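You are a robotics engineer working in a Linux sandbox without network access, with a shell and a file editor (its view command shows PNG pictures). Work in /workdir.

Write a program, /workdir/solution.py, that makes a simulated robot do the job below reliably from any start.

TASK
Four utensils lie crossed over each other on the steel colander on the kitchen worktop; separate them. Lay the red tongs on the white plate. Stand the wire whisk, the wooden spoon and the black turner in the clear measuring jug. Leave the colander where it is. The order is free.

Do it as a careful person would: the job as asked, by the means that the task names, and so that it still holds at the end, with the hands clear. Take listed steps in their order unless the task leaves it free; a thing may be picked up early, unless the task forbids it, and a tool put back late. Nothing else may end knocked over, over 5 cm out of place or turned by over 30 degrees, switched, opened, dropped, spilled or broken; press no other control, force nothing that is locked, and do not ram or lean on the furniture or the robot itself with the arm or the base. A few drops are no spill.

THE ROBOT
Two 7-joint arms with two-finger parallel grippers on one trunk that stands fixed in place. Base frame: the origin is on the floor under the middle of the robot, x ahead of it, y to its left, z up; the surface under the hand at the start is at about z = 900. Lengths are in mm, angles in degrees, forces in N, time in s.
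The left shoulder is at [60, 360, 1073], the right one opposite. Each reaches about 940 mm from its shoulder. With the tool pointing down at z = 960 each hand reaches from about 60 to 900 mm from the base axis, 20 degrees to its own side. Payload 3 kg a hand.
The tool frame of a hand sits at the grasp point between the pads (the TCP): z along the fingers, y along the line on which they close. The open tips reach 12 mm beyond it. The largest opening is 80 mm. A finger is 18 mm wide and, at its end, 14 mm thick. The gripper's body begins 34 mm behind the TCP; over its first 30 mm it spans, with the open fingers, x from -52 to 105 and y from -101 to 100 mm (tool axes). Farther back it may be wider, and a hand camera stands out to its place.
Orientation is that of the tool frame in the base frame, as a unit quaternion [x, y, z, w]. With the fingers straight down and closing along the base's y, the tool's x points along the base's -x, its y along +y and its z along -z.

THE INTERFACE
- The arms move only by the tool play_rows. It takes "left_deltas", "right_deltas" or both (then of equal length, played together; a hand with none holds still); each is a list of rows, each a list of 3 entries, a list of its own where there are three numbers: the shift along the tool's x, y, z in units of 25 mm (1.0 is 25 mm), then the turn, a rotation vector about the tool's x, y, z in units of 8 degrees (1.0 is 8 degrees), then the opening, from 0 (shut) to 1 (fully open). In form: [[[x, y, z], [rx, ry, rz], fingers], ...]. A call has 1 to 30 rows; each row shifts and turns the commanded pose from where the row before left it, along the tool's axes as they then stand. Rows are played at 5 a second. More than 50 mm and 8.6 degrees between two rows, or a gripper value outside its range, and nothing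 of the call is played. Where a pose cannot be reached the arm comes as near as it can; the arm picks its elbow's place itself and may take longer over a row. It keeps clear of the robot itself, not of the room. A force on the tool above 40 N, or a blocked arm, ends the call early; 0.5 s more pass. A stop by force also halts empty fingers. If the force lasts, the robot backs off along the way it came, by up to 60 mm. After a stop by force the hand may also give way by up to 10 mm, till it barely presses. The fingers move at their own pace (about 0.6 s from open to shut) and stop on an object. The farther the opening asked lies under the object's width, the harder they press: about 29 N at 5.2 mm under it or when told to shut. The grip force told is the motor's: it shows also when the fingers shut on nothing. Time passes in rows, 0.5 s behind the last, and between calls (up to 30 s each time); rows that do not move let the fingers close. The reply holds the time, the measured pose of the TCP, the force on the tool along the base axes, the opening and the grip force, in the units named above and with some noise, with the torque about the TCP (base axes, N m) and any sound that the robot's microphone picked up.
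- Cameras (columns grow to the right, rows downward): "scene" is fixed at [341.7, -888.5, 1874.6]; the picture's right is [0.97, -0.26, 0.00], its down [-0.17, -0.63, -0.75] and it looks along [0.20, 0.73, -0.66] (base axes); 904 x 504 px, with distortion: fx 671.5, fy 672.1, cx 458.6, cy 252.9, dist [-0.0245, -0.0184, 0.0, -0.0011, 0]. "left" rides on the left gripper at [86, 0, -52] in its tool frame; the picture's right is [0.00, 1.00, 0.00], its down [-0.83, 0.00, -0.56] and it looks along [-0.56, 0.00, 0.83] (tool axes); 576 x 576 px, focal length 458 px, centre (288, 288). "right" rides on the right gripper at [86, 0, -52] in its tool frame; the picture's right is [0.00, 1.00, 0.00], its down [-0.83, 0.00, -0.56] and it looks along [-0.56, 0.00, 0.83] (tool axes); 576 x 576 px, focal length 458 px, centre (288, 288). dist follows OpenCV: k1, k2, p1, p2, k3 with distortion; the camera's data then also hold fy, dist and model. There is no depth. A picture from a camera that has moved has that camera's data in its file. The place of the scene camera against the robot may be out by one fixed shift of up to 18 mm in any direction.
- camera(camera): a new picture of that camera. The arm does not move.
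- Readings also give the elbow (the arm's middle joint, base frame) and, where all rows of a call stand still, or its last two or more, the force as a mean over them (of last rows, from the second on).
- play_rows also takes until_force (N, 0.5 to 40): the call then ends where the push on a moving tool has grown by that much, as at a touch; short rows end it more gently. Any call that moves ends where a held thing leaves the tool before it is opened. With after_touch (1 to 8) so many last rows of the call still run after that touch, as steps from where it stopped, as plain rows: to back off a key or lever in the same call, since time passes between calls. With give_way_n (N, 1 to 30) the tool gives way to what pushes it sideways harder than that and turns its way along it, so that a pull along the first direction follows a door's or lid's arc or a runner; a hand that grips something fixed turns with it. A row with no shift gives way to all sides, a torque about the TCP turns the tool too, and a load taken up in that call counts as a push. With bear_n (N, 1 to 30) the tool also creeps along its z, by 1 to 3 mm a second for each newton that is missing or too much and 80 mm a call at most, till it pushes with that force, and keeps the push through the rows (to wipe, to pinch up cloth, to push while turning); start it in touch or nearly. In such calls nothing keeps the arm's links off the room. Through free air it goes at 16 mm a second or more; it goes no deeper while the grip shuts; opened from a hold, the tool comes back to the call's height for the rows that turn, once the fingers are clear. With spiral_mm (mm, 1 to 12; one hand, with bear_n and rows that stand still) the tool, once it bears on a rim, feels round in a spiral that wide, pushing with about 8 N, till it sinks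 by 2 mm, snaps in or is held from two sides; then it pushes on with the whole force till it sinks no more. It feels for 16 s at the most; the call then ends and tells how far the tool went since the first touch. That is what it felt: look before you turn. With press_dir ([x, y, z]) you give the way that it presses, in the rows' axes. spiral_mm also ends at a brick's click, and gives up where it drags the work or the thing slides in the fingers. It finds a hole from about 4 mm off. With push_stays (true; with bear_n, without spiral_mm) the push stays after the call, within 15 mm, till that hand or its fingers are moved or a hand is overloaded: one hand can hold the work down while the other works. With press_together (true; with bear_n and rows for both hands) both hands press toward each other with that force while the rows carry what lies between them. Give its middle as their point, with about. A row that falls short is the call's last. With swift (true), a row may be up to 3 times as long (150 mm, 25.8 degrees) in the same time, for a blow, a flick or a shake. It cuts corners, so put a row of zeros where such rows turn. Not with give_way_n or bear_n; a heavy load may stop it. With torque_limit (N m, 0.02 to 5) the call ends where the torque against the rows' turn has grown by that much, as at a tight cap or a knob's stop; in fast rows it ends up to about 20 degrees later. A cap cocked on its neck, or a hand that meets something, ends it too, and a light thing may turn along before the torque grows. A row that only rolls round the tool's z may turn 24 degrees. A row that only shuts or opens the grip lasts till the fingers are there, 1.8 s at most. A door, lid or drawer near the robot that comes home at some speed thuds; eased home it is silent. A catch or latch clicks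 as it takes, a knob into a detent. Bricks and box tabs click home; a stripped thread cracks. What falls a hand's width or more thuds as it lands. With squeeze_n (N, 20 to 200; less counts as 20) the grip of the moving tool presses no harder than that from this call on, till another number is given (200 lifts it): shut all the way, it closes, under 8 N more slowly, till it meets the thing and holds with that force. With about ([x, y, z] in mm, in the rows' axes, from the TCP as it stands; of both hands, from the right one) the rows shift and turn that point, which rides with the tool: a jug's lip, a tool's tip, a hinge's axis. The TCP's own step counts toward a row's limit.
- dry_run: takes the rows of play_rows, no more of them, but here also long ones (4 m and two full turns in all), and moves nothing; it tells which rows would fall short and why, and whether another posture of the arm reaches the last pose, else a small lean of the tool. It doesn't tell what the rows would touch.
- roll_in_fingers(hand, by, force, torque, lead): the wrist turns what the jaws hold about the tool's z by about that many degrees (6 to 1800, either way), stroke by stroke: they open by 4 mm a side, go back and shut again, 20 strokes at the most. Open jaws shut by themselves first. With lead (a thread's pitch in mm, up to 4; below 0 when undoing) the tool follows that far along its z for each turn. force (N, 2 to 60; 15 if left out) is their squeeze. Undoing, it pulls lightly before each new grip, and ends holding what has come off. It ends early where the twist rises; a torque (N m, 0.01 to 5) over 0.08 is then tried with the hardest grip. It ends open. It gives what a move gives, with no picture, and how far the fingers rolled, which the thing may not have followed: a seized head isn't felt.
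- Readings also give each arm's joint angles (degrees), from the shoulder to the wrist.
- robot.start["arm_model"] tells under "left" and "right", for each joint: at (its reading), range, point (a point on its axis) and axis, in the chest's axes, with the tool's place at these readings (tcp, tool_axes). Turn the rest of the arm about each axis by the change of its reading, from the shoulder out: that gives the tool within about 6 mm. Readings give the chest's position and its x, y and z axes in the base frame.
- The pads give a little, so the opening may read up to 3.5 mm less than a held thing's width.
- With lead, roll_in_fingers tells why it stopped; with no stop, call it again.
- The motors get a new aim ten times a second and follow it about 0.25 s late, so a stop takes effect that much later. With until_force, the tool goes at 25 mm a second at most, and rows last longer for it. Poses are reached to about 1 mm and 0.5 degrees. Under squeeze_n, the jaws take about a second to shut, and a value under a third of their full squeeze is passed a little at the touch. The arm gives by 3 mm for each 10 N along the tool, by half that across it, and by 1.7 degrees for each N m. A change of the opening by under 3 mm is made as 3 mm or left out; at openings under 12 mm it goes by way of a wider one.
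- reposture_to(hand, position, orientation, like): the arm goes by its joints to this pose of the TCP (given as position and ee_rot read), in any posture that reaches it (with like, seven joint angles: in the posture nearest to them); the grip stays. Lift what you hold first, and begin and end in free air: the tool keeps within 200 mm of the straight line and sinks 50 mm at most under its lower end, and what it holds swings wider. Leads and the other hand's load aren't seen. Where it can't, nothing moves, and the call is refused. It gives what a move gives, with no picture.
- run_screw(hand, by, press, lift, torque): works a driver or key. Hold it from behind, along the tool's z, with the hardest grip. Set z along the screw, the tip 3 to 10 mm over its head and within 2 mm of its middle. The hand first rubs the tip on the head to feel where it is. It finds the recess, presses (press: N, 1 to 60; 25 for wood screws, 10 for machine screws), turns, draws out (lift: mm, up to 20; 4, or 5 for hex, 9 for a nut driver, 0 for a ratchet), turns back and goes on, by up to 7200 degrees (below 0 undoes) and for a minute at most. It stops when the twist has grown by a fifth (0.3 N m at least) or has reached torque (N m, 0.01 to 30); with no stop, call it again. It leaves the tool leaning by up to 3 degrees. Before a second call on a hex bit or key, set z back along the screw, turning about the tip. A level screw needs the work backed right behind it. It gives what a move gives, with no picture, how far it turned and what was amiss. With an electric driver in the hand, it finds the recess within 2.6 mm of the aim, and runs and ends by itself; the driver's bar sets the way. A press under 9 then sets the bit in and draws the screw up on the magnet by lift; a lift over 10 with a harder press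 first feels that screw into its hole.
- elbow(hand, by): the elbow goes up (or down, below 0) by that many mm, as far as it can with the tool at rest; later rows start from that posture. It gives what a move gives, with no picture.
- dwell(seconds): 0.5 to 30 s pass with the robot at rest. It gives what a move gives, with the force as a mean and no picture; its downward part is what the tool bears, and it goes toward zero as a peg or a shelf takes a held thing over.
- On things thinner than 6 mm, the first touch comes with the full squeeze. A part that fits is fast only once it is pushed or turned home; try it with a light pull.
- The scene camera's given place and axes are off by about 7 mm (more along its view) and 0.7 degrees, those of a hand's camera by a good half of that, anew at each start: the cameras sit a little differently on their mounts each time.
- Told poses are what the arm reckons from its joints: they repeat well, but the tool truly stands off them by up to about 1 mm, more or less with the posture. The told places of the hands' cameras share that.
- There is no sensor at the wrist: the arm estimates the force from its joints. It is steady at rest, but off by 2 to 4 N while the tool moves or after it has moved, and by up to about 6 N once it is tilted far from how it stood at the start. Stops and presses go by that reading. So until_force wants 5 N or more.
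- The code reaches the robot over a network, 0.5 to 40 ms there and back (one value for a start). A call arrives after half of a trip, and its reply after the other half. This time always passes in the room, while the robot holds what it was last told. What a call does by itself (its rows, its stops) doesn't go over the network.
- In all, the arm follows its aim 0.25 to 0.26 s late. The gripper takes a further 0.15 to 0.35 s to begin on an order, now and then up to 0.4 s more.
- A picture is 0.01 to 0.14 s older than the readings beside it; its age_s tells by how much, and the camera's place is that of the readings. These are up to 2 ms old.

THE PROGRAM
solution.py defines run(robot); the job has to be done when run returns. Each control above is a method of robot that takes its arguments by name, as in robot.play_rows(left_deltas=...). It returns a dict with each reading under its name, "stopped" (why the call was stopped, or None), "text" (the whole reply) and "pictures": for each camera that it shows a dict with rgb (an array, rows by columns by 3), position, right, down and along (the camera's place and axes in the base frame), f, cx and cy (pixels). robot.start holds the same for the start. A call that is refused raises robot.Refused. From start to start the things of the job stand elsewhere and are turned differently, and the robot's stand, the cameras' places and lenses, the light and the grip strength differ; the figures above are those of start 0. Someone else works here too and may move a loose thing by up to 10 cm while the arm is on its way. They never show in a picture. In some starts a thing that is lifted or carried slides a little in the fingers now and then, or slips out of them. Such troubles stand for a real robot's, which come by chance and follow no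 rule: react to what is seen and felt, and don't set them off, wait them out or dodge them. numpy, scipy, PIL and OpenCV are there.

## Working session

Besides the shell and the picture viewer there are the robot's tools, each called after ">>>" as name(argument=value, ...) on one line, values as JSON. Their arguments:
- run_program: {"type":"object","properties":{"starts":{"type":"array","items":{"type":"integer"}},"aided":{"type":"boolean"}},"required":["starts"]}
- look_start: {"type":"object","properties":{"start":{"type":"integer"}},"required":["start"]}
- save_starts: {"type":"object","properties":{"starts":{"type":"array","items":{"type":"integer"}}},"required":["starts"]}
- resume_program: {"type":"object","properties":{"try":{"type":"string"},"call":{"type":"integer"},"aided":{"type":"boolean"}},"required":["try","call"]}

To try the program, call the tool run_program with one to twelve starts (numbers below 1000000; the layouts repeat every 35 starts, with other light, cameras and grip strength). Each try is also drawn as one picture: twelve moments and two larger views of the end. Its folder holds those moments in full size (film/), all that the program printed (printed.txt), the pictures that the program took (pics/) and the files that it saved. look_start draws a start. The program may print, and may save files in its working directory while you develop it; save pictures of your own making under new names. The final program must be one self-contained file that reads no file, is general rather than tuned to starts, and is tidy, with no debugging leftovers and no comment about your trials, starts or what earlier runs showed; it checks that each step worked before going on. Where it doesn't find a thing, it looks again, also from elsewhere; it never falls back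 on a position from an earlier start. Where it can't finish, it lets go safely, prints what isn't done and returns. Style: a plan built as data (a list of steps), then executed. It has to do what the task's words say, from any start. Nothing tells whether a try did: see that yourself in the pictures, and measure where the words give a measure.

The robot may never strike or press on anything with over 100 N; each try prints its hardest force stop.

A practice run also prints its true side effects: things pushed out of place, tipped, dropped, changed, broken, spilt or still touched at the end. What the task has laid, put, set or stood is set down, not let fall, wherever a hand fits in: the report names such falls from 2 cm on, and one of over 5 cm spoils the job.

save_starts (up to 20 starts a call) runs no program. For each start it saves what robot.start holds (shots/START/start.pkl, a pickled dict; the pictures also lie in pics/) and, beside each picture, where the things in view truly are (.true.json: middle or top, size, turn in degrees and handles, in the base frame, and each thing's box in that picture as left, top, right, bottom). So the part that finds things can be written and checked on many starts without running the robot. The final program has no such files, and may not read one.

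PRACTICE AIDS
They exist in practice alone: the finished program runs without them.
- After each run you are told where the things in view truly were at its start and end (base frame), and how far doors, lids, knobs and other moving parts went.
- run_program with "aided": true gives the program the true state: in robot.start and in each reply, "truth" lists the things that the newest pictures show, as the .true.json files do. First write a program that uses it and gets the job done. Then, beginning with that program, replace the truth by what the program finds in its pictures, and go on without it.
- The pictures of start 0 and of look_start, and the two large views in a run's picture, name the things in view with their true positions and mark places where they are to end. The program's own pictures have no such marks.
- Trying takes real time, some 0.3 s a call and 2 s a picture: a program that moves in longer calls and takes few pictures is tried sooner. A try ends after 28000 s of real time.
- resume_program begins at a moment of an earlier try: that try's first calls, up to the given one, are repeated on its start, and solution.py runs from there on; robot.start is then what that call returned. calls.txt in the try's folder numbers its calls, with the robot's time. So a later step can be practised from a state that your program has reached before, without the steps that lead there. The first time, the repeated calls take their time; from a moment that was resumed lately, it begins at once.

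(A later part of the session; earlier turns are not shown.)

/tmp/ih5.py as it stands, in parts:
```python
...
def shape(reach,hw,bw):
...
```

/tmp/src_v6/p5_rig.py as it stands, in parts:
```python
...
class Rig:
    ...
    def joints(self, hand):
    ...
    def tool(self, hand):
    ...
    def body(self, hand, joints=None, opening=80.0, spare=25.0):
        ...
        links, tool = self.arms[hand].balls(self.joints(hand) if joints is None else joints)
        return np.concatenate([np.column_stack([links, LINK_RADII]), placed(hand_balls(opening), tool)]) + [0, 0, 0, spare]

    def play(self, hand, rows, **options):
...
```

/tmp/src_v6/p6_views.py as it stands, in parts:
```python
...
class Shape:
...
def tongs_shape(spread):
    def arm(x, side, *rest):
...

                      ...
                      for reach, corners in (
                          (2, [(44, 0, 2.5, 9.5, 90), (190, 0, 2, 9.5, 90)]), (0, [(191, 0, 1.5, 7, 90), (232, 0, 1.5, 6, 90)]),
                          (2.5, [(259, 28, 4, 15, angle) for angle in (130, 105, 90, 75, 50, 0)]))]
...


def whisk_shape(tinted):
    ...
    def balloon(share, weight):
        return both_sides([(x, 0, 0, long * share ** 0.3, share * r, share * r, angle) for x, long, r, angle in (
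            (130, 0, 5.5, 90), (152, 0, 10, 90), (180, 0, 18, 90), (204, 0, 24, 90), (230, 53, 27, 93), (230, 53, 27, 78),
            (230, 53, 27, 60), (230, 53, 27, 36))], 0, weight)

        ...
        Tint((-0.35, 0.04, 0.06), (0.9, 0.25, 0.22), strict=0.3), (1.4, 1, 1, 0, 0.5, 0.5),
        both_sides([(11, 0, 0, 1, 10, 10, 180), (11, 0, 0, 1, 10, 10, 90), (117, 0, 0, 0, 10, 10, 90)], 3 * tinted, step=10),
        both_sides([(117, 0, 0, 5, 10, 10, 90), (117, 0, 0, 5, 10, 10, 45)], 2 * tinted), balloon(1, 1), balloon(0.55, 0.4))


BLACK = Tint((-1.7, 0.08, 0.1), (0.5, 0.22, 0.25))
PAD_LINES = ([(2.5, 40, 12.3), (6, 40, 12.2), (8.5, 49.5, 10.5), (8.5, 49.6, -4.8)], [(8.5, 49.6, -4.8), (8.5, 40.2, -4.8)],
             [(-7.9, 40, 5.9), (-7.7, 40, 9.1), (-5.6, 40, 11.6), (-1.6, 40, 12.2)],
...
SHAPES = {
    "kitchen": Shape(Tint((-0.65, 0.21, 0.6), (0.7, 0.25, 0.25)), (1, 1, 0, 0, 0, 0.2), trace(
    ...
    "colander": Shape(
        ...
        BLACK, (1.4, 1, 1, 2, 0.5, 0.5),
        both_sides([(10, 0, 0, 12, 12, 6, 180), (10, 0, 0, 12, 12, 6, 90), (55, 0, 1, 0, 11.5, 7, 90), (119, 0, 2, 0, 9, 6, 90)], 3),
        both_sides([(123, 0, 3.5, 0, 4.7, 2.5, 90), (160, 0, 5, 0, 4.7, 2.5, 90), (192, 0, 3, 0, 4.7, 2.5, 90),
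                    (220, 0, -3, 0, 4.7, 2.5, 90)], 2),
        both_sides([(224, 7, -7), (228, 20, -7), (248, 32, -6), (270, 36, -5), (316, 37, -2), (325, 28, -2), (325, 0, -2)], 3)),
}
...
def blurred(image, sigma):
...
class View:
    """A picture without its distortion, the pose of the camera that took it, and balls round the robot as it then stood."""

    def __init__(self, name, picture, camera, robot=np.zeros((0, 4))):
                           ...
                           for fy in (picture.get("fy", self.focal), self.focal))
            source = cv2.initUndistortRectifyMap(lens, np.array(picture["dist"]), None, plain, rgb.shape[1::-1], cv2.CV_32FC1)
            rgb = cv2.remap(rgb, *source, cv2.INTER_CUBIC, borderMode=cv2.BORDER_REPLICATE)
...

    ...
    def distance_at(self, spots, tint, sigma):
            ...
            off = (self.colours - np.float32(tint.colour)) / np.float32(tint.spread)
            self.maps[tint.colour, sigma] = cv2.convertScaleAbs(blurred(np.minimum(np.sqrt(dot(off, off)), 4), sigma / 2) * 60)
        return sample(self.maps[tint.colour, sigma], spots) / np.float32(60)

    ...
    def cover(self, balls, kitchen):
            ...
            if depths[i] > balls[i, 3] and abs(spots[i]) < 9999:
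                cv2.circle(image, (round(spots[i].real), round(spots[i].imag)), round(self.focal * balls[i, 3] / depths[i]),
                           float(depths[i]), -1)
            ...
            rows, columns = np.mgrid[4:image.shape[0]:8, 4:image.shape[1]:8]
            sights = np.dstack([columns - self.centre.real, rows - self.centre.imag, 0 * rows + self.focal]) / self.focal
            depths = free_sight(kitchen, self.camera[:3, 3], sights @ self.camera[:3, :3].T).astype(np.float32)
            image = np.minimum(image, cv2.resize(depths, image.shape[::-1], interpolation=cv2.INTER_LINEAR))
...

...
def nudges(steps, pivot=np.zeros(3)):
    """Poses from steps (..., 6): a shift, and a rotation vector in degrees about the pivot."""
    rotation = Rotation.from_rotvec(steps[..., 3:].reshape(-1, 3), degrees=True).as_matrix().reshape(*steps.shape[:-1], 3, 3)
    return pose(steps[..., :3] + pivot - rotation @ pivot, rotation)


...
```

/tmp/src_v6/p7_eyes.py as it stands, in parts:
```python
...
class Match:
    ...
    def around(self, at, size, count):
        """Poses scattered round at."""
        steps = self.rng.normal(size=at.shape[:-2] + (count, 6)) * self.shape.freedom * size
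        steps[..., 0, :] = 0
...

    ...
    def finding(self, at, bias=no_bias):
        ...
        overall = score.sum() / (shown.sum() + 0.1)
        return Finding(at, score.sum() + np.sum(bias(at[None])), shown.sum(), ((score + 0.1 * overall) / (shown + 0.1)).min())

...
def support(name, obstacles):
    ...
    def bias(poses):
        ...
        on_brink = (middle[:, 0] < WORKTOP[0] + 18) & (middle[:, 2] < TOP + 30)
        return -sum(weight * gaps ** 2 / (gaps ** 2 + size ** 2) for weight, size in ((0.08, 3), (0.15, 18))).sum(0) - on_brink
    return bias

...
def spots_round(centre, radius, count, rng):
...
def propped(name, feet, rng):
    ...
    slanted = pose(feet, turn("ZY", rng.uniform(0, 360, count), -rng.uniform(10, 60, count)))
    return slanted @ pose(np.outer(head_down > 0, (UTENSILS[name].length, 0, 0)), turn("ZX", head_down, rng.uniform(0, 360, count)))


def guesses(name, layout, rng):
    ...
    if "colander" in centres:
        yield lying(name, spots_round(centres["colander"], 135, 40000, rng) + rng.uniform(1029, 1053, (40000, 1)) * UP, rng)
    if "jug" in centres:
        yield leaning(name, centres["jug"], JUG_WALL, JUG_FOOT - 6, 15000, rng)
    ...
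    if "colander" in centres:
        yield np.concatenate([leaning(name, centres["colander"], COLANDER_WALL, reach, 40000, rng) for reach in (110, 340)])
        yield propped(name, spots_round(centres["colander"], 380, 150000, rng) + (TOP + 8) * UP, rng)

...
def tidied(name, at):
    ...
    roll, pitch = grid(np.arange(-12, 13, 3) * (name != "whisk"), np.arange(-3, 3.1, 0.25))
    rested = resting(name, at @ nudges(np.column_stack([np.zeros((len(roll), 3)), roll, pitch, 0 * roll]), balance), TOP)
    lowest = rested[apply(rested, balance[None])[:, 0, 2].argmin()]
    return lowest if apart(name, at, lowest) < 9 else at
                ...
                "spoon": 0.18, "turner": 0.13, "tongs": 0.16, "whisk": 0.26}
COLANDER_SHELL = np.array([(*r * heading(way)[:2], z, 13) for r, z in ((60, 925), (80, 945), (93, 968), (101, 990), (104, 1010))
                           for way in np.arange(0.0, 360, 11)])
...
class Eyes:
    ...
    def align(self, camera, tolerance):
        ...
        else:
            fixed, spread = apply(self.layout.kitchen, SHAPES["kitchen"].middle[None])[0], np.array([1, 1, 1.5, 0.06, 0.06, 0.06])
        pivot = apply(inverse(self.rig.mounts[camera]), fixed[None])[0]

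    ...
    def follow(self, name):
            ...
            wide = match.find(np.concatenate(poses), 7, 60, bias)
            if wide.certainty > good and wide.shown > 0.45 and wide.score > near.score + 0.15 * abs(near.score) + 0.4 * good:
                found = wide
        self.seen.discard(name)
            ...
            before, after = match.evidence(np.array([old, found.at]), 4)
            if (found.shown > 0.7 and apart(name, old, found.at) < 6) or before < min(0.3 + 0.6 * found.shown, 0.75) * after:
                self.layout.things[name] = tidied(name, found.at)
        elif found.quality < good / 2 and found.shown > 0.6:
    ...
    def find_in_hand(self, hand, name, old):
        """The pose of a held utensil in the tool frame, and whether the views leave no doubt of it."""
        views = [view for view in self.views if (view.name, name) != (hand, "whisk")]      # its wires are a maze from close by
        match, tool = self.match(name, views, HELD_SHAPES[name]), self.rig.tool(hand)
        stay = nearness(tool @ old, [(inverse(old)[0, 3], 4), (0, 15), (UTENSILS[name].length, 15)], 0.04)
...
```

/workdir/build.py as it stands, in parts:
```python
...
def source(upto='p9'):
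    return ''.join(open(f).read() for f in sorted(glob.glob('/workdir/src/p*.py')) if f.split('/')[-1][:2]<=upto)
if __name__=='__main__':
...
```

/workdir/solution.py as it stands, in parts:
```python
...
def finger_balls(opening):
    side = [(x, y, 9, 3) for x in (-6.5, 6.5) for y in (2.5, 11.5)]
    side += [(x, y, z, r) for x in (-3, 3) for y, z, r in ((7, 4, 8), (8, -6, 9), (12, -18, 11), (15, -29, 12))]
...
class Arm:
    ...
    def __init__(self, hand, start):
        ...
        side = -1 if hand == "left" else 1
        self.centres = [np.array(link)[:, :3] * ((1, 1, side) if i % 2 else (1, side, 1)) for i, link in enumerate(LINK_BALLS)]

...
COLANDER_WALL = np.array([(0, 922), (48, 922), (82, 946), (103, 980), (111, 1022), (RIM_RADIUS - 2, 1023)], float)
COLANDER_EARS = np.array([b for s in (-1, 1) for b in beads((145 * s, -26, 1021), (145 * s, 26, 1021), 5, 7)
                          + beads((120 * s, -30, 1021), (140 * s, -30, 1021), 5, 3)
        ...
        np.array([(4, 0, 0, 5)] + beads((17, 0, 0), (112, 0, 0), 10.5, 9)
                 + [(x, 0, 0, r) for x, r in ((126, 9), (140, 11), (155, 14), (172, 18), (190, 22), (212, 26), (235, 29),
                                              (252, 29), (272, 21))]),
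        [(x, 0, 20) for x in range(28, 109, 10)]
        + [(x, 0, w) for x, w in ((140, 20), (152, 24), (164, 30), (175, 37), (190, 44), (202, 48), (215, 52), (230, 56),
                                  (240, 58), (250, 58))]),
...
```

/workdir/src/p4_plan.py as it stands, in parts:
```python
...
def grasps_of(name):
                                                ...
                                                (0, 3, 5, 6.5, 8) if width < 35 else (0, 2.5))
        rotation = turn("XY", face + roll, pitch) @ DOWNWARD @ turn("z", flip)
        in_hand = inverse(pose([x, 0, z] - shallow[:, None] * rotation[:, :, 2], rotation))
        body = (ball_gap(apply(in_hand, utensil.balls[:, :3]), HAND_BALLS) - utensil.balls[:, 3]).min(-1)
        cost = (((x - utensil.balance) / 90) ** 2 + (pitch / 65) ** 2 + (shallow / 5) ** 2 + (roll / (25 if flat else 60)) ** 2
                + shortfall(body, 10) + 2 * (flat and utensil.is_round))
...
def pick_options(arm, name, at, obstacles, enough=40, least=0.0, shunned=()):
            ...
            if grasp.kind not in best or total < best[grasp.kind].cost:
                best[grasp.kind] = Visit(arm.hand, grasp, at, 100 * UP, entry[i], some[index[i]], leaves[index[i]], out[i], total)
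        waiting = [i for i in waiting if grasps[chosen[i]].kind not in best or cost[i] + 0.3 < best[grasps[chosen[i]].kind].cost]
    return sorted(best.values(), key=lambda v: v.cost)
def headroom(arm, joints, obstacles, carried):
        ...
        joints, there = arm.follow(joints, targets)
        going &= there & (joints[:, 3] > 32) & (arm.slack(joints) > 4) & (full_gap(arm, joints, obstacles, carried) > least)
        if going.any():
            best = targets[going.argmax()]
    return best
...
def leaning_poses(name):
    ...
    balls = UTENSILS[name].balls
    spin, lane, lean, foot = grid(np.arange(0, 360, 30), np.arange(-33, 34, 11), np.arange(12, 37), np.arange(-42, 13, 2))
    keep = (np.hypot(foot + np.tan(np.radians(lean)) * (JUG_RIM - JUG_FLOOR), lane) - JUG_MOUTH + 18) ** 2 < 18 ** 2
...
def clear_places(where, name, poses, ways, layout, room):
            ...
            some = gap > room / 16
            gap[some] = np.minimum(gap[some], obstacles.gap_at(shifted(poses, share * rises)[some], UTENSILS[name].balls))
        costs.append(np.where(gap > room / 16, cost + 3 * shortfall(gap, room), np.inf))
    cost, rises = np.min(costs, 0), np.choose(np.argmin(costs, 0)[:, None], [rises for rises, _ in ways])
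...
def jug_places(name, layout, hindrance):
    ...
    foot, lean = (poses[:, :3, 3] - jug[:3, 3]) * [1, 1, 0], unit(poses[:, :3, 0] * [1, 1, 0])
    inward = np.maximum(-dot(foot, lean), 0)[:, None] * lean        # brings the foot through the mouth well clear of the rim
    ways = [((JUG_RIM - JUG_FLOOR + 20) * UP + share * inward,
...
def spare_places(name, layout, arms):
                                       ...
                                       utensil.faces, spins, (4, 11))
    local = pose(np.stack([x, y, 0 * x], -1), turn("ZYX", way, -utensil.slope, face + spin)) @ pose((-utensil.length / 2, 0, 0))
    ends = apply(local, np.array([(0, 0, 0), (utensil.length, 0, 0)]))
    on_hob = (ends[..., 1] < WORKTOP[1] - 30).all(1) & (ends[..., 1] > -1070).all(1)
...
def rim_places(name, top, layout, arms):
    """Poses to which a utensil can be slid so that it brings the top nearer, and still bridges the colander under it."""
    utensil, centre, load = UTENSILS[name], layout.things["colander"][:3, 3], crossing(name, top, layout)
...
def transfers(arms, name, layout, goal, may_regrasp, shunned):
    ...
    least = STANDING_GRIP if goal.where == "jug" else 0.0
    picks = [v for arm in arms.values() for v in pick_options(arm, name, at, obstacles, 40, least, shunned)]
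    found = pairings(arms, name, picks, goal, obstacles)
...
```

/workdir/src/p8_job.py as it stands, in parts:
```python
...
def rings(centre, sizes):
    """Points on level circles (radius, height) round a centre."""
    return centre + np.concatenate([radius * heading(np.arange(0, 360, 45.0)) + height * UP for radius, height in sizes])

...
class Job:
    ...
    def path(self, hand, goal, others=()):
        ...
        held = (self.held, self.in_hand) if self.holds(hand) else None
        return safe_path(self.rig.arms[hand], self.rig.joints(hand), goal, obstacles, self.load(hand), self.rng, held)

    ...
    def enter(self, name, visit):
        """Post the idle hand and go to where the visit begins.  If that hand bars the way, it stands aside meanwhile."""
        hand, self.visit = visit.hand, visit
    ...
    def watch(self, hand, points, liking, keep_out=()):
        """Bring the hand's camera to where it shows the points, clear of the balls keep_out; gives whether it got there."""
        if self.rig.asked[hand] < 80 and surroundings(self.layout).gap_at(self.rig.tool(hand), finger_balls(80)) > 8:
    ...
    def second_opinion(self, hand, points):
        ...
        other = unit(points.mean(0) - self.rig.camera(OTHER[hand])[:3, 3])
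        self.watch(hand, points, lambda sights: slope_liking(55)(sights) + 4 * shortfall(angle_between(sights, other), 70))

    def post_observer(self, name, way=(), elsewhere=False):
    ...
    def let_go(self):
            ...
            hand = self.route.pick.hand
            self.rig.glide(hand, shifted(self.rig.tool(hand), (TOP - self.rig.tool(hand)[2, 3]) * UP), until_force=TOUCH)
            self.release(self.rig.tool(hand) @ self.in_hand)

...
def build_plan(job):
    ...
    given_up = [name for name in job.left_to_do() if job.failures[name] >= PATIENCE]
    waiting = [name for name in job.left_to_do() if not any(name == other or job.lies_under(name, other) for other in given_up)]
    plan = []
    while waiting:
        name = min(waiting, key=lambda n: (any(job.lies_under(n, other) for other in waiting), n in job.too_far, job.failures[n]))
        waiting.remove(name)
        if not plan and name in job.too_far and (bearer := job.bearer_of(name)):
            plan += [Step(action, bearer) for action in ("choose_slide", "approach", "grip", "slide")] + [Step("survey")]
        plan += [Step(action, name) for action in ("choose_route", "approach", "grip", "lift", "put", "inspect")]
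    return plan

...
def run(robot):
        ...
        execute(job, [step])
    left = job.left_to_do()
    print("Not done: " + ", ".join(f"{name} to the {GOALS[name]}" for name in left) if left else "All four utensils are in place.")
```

```bash
cd /workdir && python3 build.py && cp solution.py /tmp/before.py && cat > /tmp/reflow.py <<'E'
import glob
B={ # (file, line): text before which the line is broken
('p1',44):'for i, link',('p2',46):'for b in beads',('p2',57):'(235, 29)',('p2',60):'(230, 56)',('p2',65):'for y in',
('p4',92):'+ (roll / (25',('p4',157):'leaves[index',('p4',158):'if grasps[',('p4',190):'np.arange(12, 37)',
('p4',393):'for v in pick',('p6',70):'(0, [(191',('p6',79):'(230, 53, 27, 78)',('p6',84):'3 * tinted',('p6',85):'balloon(1, 1)',
('p6',89):'[(8.5, 49.6, -4.8), (8.5, 40.2',('p6',92):'*[both',('p6',115):'(55, 0, 1',('p6',118):'(316, 37',('p6',164):'rgb.shape',
('p6',197):'round(self.focal',('p7',45):'self.shape.freedom',('p7',52):'((score + 0.1',('p7',141):'turn("ZX"',
('p7',159):'for reach in',('p7',195):'for r, z in',('p7',259):'turn("z"',('p8',19):'for radius, height',
('p8',284):'self.rig.joints',('p8',476):'if not any',}
for f in sorted(glob.glob('/workdir/src/p*.py')):
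    k=f.split('/')[-1][:2];L=open(f).read().split('\n')
    for (kk,n),mark in sorted(B.items(),reverse=True):
        if kk!=k: continue
        l=L[n-1];i=l.index(mark);st=[]
        for p,c in enumerate(l[:i]):
            if c in '([{': st.append(p+1)
            elif c in ')]}' and st: st.pop()
        ind=st[-1] if st else len(l)-len(l.lstrip())
        rest=l[i:];nxt=L[n]
        if len(nxt)-len(nxt.lstrip())==ind and ind+len(rest)+len(nxt.strip())<119 and (k,n) in (('p2',57),('p2',60),('p4',92),('p6',79),('p6',197)):
            L[n-1:n+1]=[l[:i].rstrip(),' '*ind+rest+' '+nxt.strip()]
        else: L[n-1:n]=[l[:i].rstrip(),' '*ind+rest]
    open(f,'w').write('\n'.join(L))
E
python3 /tmp/reflow.py && python3 build.py && python3 -c "
import ast;print(ast.dump(ast.parse(open('/tmp/before.py').read()))==ast.dump(ast.parse(open('/workdir/solution.py').read())))" && python3 - <<'E'
import sys;sys.path.insert(0,'dev')
from sub import sub
sub('src/p4_plan.py',
("        going &= there & (joints[:, 3] > 32) & (arm.slack(joints) > 4) & (full_gap(arm, joints, obstacles, carried) > least)\n",
 "        going &= there & (joints[:, 3] > 32) & (arm.slack(joints) > 4)\n        going &= full_gap(arm, joints, obstacles, carried) > least\n"),
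("            gap[some] = np.minimum(gap[some], obstacles.gap_at(shifted(poses, share * rises)[some], UTENSILS[name].balls))\n",
 "            raised = shifted(poses, share * rises)[some]\n            gap[some] = np.minimum(gap[some], obstacles.gap_at(raised, UTENSILS[name].balls))\n"),
("lean        # brings the foot through the mouth well clear of the rim","lean        # brings the foot through the mouth clear of the rim"),
('''    local = pose(np.stack([x, y, 0 * x], -1), turn("ZYX", way, -utensil.slope, face + spin)) @ pose((-utensil.length / 2, 0, 0))\n''',
 '''    middles = pose(np.stack([x, y, 0 * x], -1), turn("ZYX", way, -utensil.slope, face + spin))\n    local = middles @ pose((-utensil.length / 2, 0, 0))\n'''),
("so that it brings the top nearer, and still bridges the colander under it.","so that it brings the top nearer, and still bridges the colander."))
sub('src/p5_rig.py',
("        return np.concatenate([np.column_stack([links, LINK_RADII]), placed(hand_balls(opening), tool)]) + [0, 0, 0, spare]\n",
 "        balls = np.concatenate([np.column_stack([links, LINK_RADII]), placed(hand_balls(opening), tool)])\n        return balls + [0, 0, 0, spare]\n"))
sub('src/p6_views.py',
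("the pose of the camera that took it, and balls round the robot as it then stood.","its camera's pose, and balls round the robot as it then stood."),
("            self.maps[tint.colour, sigma] = cv2.convertScaleAbs(blurred(np.minimum(np.sqrt(dot(off, off)), 4), sigma / 2) * 60)\n",
 "            distance = blurred(np.minimum(np.sqrt(dot(off, off)), 4), sigma / 2)\n            self.maps[tint.colour, sigma] = cv2.convertScaleAbs(distance * 60)\n"),
("            sights = np.dstack([columns - self.centre.real, rows - self.centre.imag, 0 * rows + self.focal]) / self.focal\n",
 "            offsets = (columns + 1j * rows - self.centre) / self.focal\n            sights = np.dstack([offsets.real, offsets.imag, np.ones(offsets.shape)])\n"),
("    rotation = Rotation.from_rotvec(steps[..., 3:].reshape(-1, 3), degrees=True).as_matrix().reshape(*steps.shape[:-1], 3, 3)\n",
 "    flat = Rotation.from_rotvec(steps[..., 3:].reshape(-1, 3), degrees=True).as_matrix()\n    rotation = flat.reshape(*steps.shape[:-1], 3, 3)\n"))
sub('src/p7_eyes.py',
("        return -sum(weight * gaps ** 2 / (gaps ** 2 + size ** 2) for weight, size in ((0.08, 3), (0.15, 18))).sum(0) - on_brink\n",
 "        afloat = sum(weight * gaps ** 2 / (gaps ** 2 + size ** 2) for weight, size in ((0.08, 3), (0.15, 18)))\n        return -afloat.sum(0) - on_brink\n"),
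('''        yield lying(name, spots_round(centres["colander"], 135, 40000, rng) + rng.uniform(1029, 1053, (40000, 1)) * UP, rng)\n''',
 '''        heights = rng.uniform(1029, 1053, (40000, 1))\n        yield lying(name, spots_round(centres["colander"], 135, len(heights), rng) + heights * UP, rng)\n'''),
("    rested = resting(name, at @ nudges(np.column_stack([np.zeros((len(roll), 3)), roll, pitch, 0 * roll]), balance), TOP)\n",
 "    rocked = at @ nudges(np.column_stack([np.zeros((len(roll), 3)), roll, pitch, 0 * roll]), balance)\n    rested = resting(name, rocked, TOP)\n"),
('''            fixed, spread = apply(self.layout.kitchen, SHAPES["kitchen"].middle[None])[0], np.array([1, 1, 1.5, 0.06, 0.06, 0.06])\n''',
 '''            fixed = apply(self.layout.kitchen, SHAPES["kitchen"].middle[None])[0]\n            spread = np.array([1, 1, 1.5, 0.06, 0.06, 0.06])\n'''),
("            if wide.certainty > good and wide.shown > 0.45 and wide.score > near.score + 0.15 * abs(near.score) + 0.4 * good:\n",
 "            clearly_better = wide.score > near.score + 0.15 * abs(near.score) + 0.4 * good\n            if clearly_better and wide.certainty > good and wide.shown > 0.45:\n"),
("            if (found.shown > 0.7 and apart(name, old, found.at) < 6) or before < min(0.3 + 0.6 * found.shown, 0.75) * after:\n",
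 "            refines = found.shown > 0.7 and apart(name, old, found.at) < 6\n            if refines or before < min(0.3 + 0.6 * found.shown, 0.75) * after:\n"),
('''        views = [view for view in self.views if (view.name, name) != (hand, "whisk")]      # its wires are a maze from close by\n''',
 '''        views = [view for view in self.views if (view.name, name) != (hand, "whisk")]    # close up, wires are a maze\n'''))
sub('src/p8_job.py',
("Post the idle hand and go to where the visit begins.  If that hand bars the way, it stands aside meanwhile.","Post the idle hand and go to where the visit begins.  If that hand bars the way, it stands aside first."),
("Bring the hand's camera to where it shows the points, clear of the balls keep_out; gives whether it got there.","Bring the hand's camera to where it shows the points, clear of keep_out; gives whether it got there."),
("        self.watch(hand, points, lambda sights: slope_liking(55)(sights) + 4 * shortfall(angle_between(sights, other), 70))\n",
 "        from_above = slope_liking(55)\n        self.watch(hand, points, lambda sights: from_above(sights) + 4 * shortfall(angle_between(sights, other), 70))\n"),
("            self.rig.glide(hand, shifted(self.rig.tool(hand), (TOP - self.rig.tool(hand)[2, 3]) * UP), until_force=TOUCH)\n",
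 "            tool = self.rig.tool(hand)\n            self.rig.glide(hand, shifted(tool, (TOP - tool[2, 3]) * UP), until_force=TOUCH)\n"),
("        name = min(waiting, key=lambda n: (any(job.lies_under(n, other) for other in waiting), n in job.too_far, job.failures[n]))\n",
 "        covered = [name for name in waiting if any(job.lies_under(name, other) for other in waiting)]\n        name = min(waiting, key=lambda n: (n in covered, n in job.too_far, job.failures[n]))\n"),
('''            plan += [Step(action, bearer) for action in ("choose_slide", "approach", "grip", "slide")] + [Step("survey")]\n''',
 '''            plan += [Step(action, bearer) for action in ("choose_slide", "approach", "grip", "slide")]\n            plan += [Step("survey")]\n'''),
('''    left = job.left_to_do()\n    print("Not done: " + ", ".join(f"{name} to the {GOALS[name]}" for name in left) if left else "All four utensils are in place.")''',
 '''    left = [f"{name} to the {GOALS[name]}" for name in job.left_to_do()]\n    print("Not done: " + ", ".join(left) if left else "All four utensils are in place.")'''))
E
python3 build.py; awk 'length>120{print FILENAME":"FNR":"$0}' src/p*.py; diff /tmp/before.py solution.py | grep '^>' | cut -c3- | head -120
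```

```text
True
        self.centres = [np.array(link)[:, :3] * ((1, 1, side) if i % 2 else (1, side, 1))
                        for i, link in enumerate(LINK_BALLS)]
    arms = [b for s in (-1, 1) for z in (-5, 5)
            for b in beads((40, 6 * s, z), (226, s * (4 + 0.77 * spread), z), 6, 14)]
                 + [(x, 0, 0, r) for x, r in ((126, 9), (140, 11), (155, 14), (172, 18), (190, 22), (212, 26),
                                              (235, 29), (252, 29), (272, 21))]),
        + [(x, 0, w) for x, w in ((140, 20), (152, 24), (164, 30), (175, 37), (190, 44), (202, 48), (215, 52),
                                  (230, 56), (240, 58), (250, 58))]),
                 + [(x, y * w, 2, 8) for x, w in ((228, 8), (243, 14), (258, 16), (274, 14), (289, 5))
                    for y in (-1, 0, 1)]),
        cost = (((x - utensil.balance) / 90) ** 2 + (pitch / 65) ** 2 + (shallow / 5) ** 2
                + (roll / (25 if flat else 60)) ** 2 + shortfall(body, 10) + 2 * (flat and utensil.is_round))
                best[grasp.kind] = Visit(arm.hand, grasp, at, 100 * UP, entry[i], some[index[i]],
                                         leaves[index[i]], out[i], total)
        waiting = [i for i in waiting
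                   if grasps[chosen[i]].kind not in best or cost[i] + 0.3 < best[grasps[chosen[i]].kind].cost]
        going &= there & (joints[:, 3] > 32) & (arm.slack(joints) > 4)
        going &= full_gap(arm, joints, obstacles, carried) > least
    spin, lane, lean, foot = grid(np.arange(0, 360, 30), np.arange(-33, 34, 11),
                                  np.arange(12, 37), np.arange(-42, 13, 2))
            raised = shifted(poses, share * rises)[some]
            gap[some] = np.minimum(gap[some], obstacles.gap_at(raised, UTENSILS[name].balls))
    inward = np.maximum(-dot(foot, lean), 0)[:, None] * lean        # brings the foot through the mouth clear of the rim
    middles = pose(np.stack([x, y, 0 * x], -1), turn("ZYX", way, -utensil.slope, face + spin))
    local = middles @ pose((-utensil.length / 2, 0, 0))
    """Poses to which a utensil can be slid so that it brings the top nearer, and still bridges the colander."""
    picks = [v for arm in arms.values()
             for v in pick_options(arm, name, layout.things[name], surroundings(layout, (name,)))]
        balls = np.concatenate([np.column_stack([links, LINK_RADII]), placed(hand_balls(opening), tool)])
        return balls + [0, 0, 0, spare]
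                          (2, [(44, 0, 2.5, 9.5, 90), (190, 0, 2, 9.5, 90)]),
                          (0, [(191, 0, 1.5, 7, 90), (232, 0, 1.5, 6, 90)]),
            (130, 0, 5.5, 90), (152, 0, 10, 90), (180, 0, 18, 90), (204, 0, 24, 90), (230, 53, 27, 93),
            (230, 53, 27, 78), (230, 53, 27, 60), (230, 53, 27, 36))], 0, weight)
        both_sides([(11, 0, 0, 1, 10, 10, 180), (11, 0, 0, 1, 10, 10, 90), (117, 0, 0, 0, 10, 10, 90)],
                   3 * tinted, step=10),
        both_sides([(117, 0, 0, 5, 10, 10, 90), (117, 0, 0, 5, 10, 10, 45)], 2 * tinted),
        balloon(1, 1), balloon(0.55, 0.4))
PAD_LINES = ([(2.5, 40, 12.3), (6, 40, 12.2), (8.5, 49.5, 10.5), (8.5, 49.6, -4.8)],
             [(8.5, 49.6, -4.8), (8.5, 40.2, -4.8)],
PADS = Shape(BLACK, (1, 1, 1, 0, 0, 0),
             *[both_sides(line, reach, step=2.2) for line, reach in zip(PAD_LINES, (0.8, 0, 0.8, 0.8))])
        both_sides([(10, 0, 0, 12, 12, 6, 180), (10, 0, 0, 12, 12, 6, 90),
                    (55, 0, 1, 0, 11.5, 7, 90), (119, 0, 2, 0, 9, 6, 90)], 3),
        both_sides([(224, 7, -7), (228, 20, -7), (248, 32, -6), (270, 36, -5),
                    (316, 37, -2), (325, 28, -2), (325, 0, -2)], 3)),
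    """A picture without its distortion, its camera's pose, and balls round the robot as it then stood."""
            source = cv2.initUndistortRectifyMap(lens, np.array(picture["dist"]), None, plain,
                                                 rgb.shape[1::-1], cv2.CV_32FC1)
            distance = blurred(np.minimum(np.sqrt(dot(off, off)), 4), sigma / 2)
            self.maps[tint.colour, sigma] = cv2.convertScaleAbs(distance * 60)
                cv2.circle(image, (round(spots[i].real), round(spots[i].imag)),
                           round(self.focal * balls[i, 3] / depths[i]), float(depths[i]), -1)
            offsets = (columns + 1j * rows - self.centre) / self.focal
            sights = np.dstack([offsets.real, offsets.imag, np.ones(offsets.shape)])
    flat = Rotation.from_rotvec(steps[..., 3:].reshape(-1, 3), degrees=True).as_matrix()
    rotation = flat.reshape(*steps.shape[:-1], 3, 3)
            step = climb(lambda steps: rate(at @ nudges(steps, self.shape.middle)),
                         self.shape.freedom * tolerance, self.rng)
        return Finding(at, score.sum() + np.sum(bias(at[None])), shown.sum(),
                       ((score + 0.1 * overall) / (shown + 0.1)).min())
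        afloat = sum(weight * gaps ** 2 / (gaps ** 2 + size ** 2) for weight, size in ((0.08, 3), (0.15, 18)))
        return -afloat.sum(0) - on_brink
    return slanted @ pose(np.outer(head_down > 0, (UTENSILS[name].length, 0, 0)),
                          turn("ZX", head_down, rng.uniform(0, 360, count)))
        heights = rng.uniform(1029, 1053, (40000, 1))
        yield lying(name, spots_round(centres["colander"], 135, len(heights), rng) + heights * UP, rng)
        yield np.concatenate([leaning(name, centres["colander"], COLANDER_WALL, reach, 40000, rng)
                              for reach in (110, 340)])
    rocked = at @ nudges(np.column_stack([np.zeros((len(roll), 3)), roll, pitch, 0 * roll]), balance)
    rested = resting(name, rocked, TOP)
COLANDER_SHELL = np.array([(*r * heading(way)[:2], z, 13)
                           for r, z in ((60, 925), (80, 945), (93, 968), (101, 990), (104, 1010))
        stands = pose(self.rng.uniform((-1450, -900, 0), (-750, 300, 0), (count, 3)),
                      turn("z", self.rng.uniform(-70, 70, count)))
            fixed = apply(self.layout.kitchen, SHAPES["kitchen"].middle[None])[0]
            spread = np.array([1, 1, 1.5, 0.06, 0.06, 0.06])
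            clearly_better = wide.score > near.score + 0.15 * abs(near.score) + 0.4 * good
            if clearly_better and wide.certainty > good and wide.shown > 0.45:
            refines = found.shown > 0.7 and apart(name, old, found.at) < 6
            if refines or before < min(0.3 + 0.6 * found.shown, 0.75) * after:
        views = [view for view in self.views if (view.name, name) != (hand, "whisk")]    # close up, wires are a maze
    return centre + np.concatenate([radius * heading(np.arange(0, 360, 45.0)) + height * UP
                                    for radius, height in sizes])
        """Post the idle hand and go to where the visit begins.  If that hand bars the way, it stands aside first."""
        """Bring the hand's camera to where it shows the points, clear of keep_out; gives whether it got there."""
        from_above = slope_liking(55)
        self.watch(hand, points, lambda sights: from_above(sights) + 4 * shortfall(angle_between(sights, other), 70))
            visits = place_options(self.rig.arms[hand], name, grasp, places, surroundings(self.layout),
                                   self.rig.joints(hand))
            tool = self.rig.tool(hand)
            self.rig.glide(hand, shifted(tool, (TOP - tool[2, 3]) * UP), until_force=TOUCH)
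    waiting = [name for name in job.left_to_do()
               if not any(name == other or job.lies_under(name, other) for other in given_up)]
        covered = [name for name in waiting if any(job.lies_under(name, other) for other in waiting)]
        name = min(waiting, key=lambda n: (n in covered, n in job.too_far, job.failures[n]))
            plan += [Step(action, bearer) for action in ("choose_slide", "approach", "grip", "slide")]
            plan += [Step("survey")]
    left = [f"{name} to the {GOALS[name]}" for name in job.left_to_do()]
    print("Not done: " + ", ".join(left) if left else "All four utensils are in place.")
```

```bash
cd /workdir && python3 build.py && rm -rf /tmp/src_v7 && cp -r src /tmp/src_v7 && md5sum solution.py && grep -n "open(\|truth\|pickle" solution.py
```

```text
c430e23c92a70495c02b3faa05ef0673  solution.py
```

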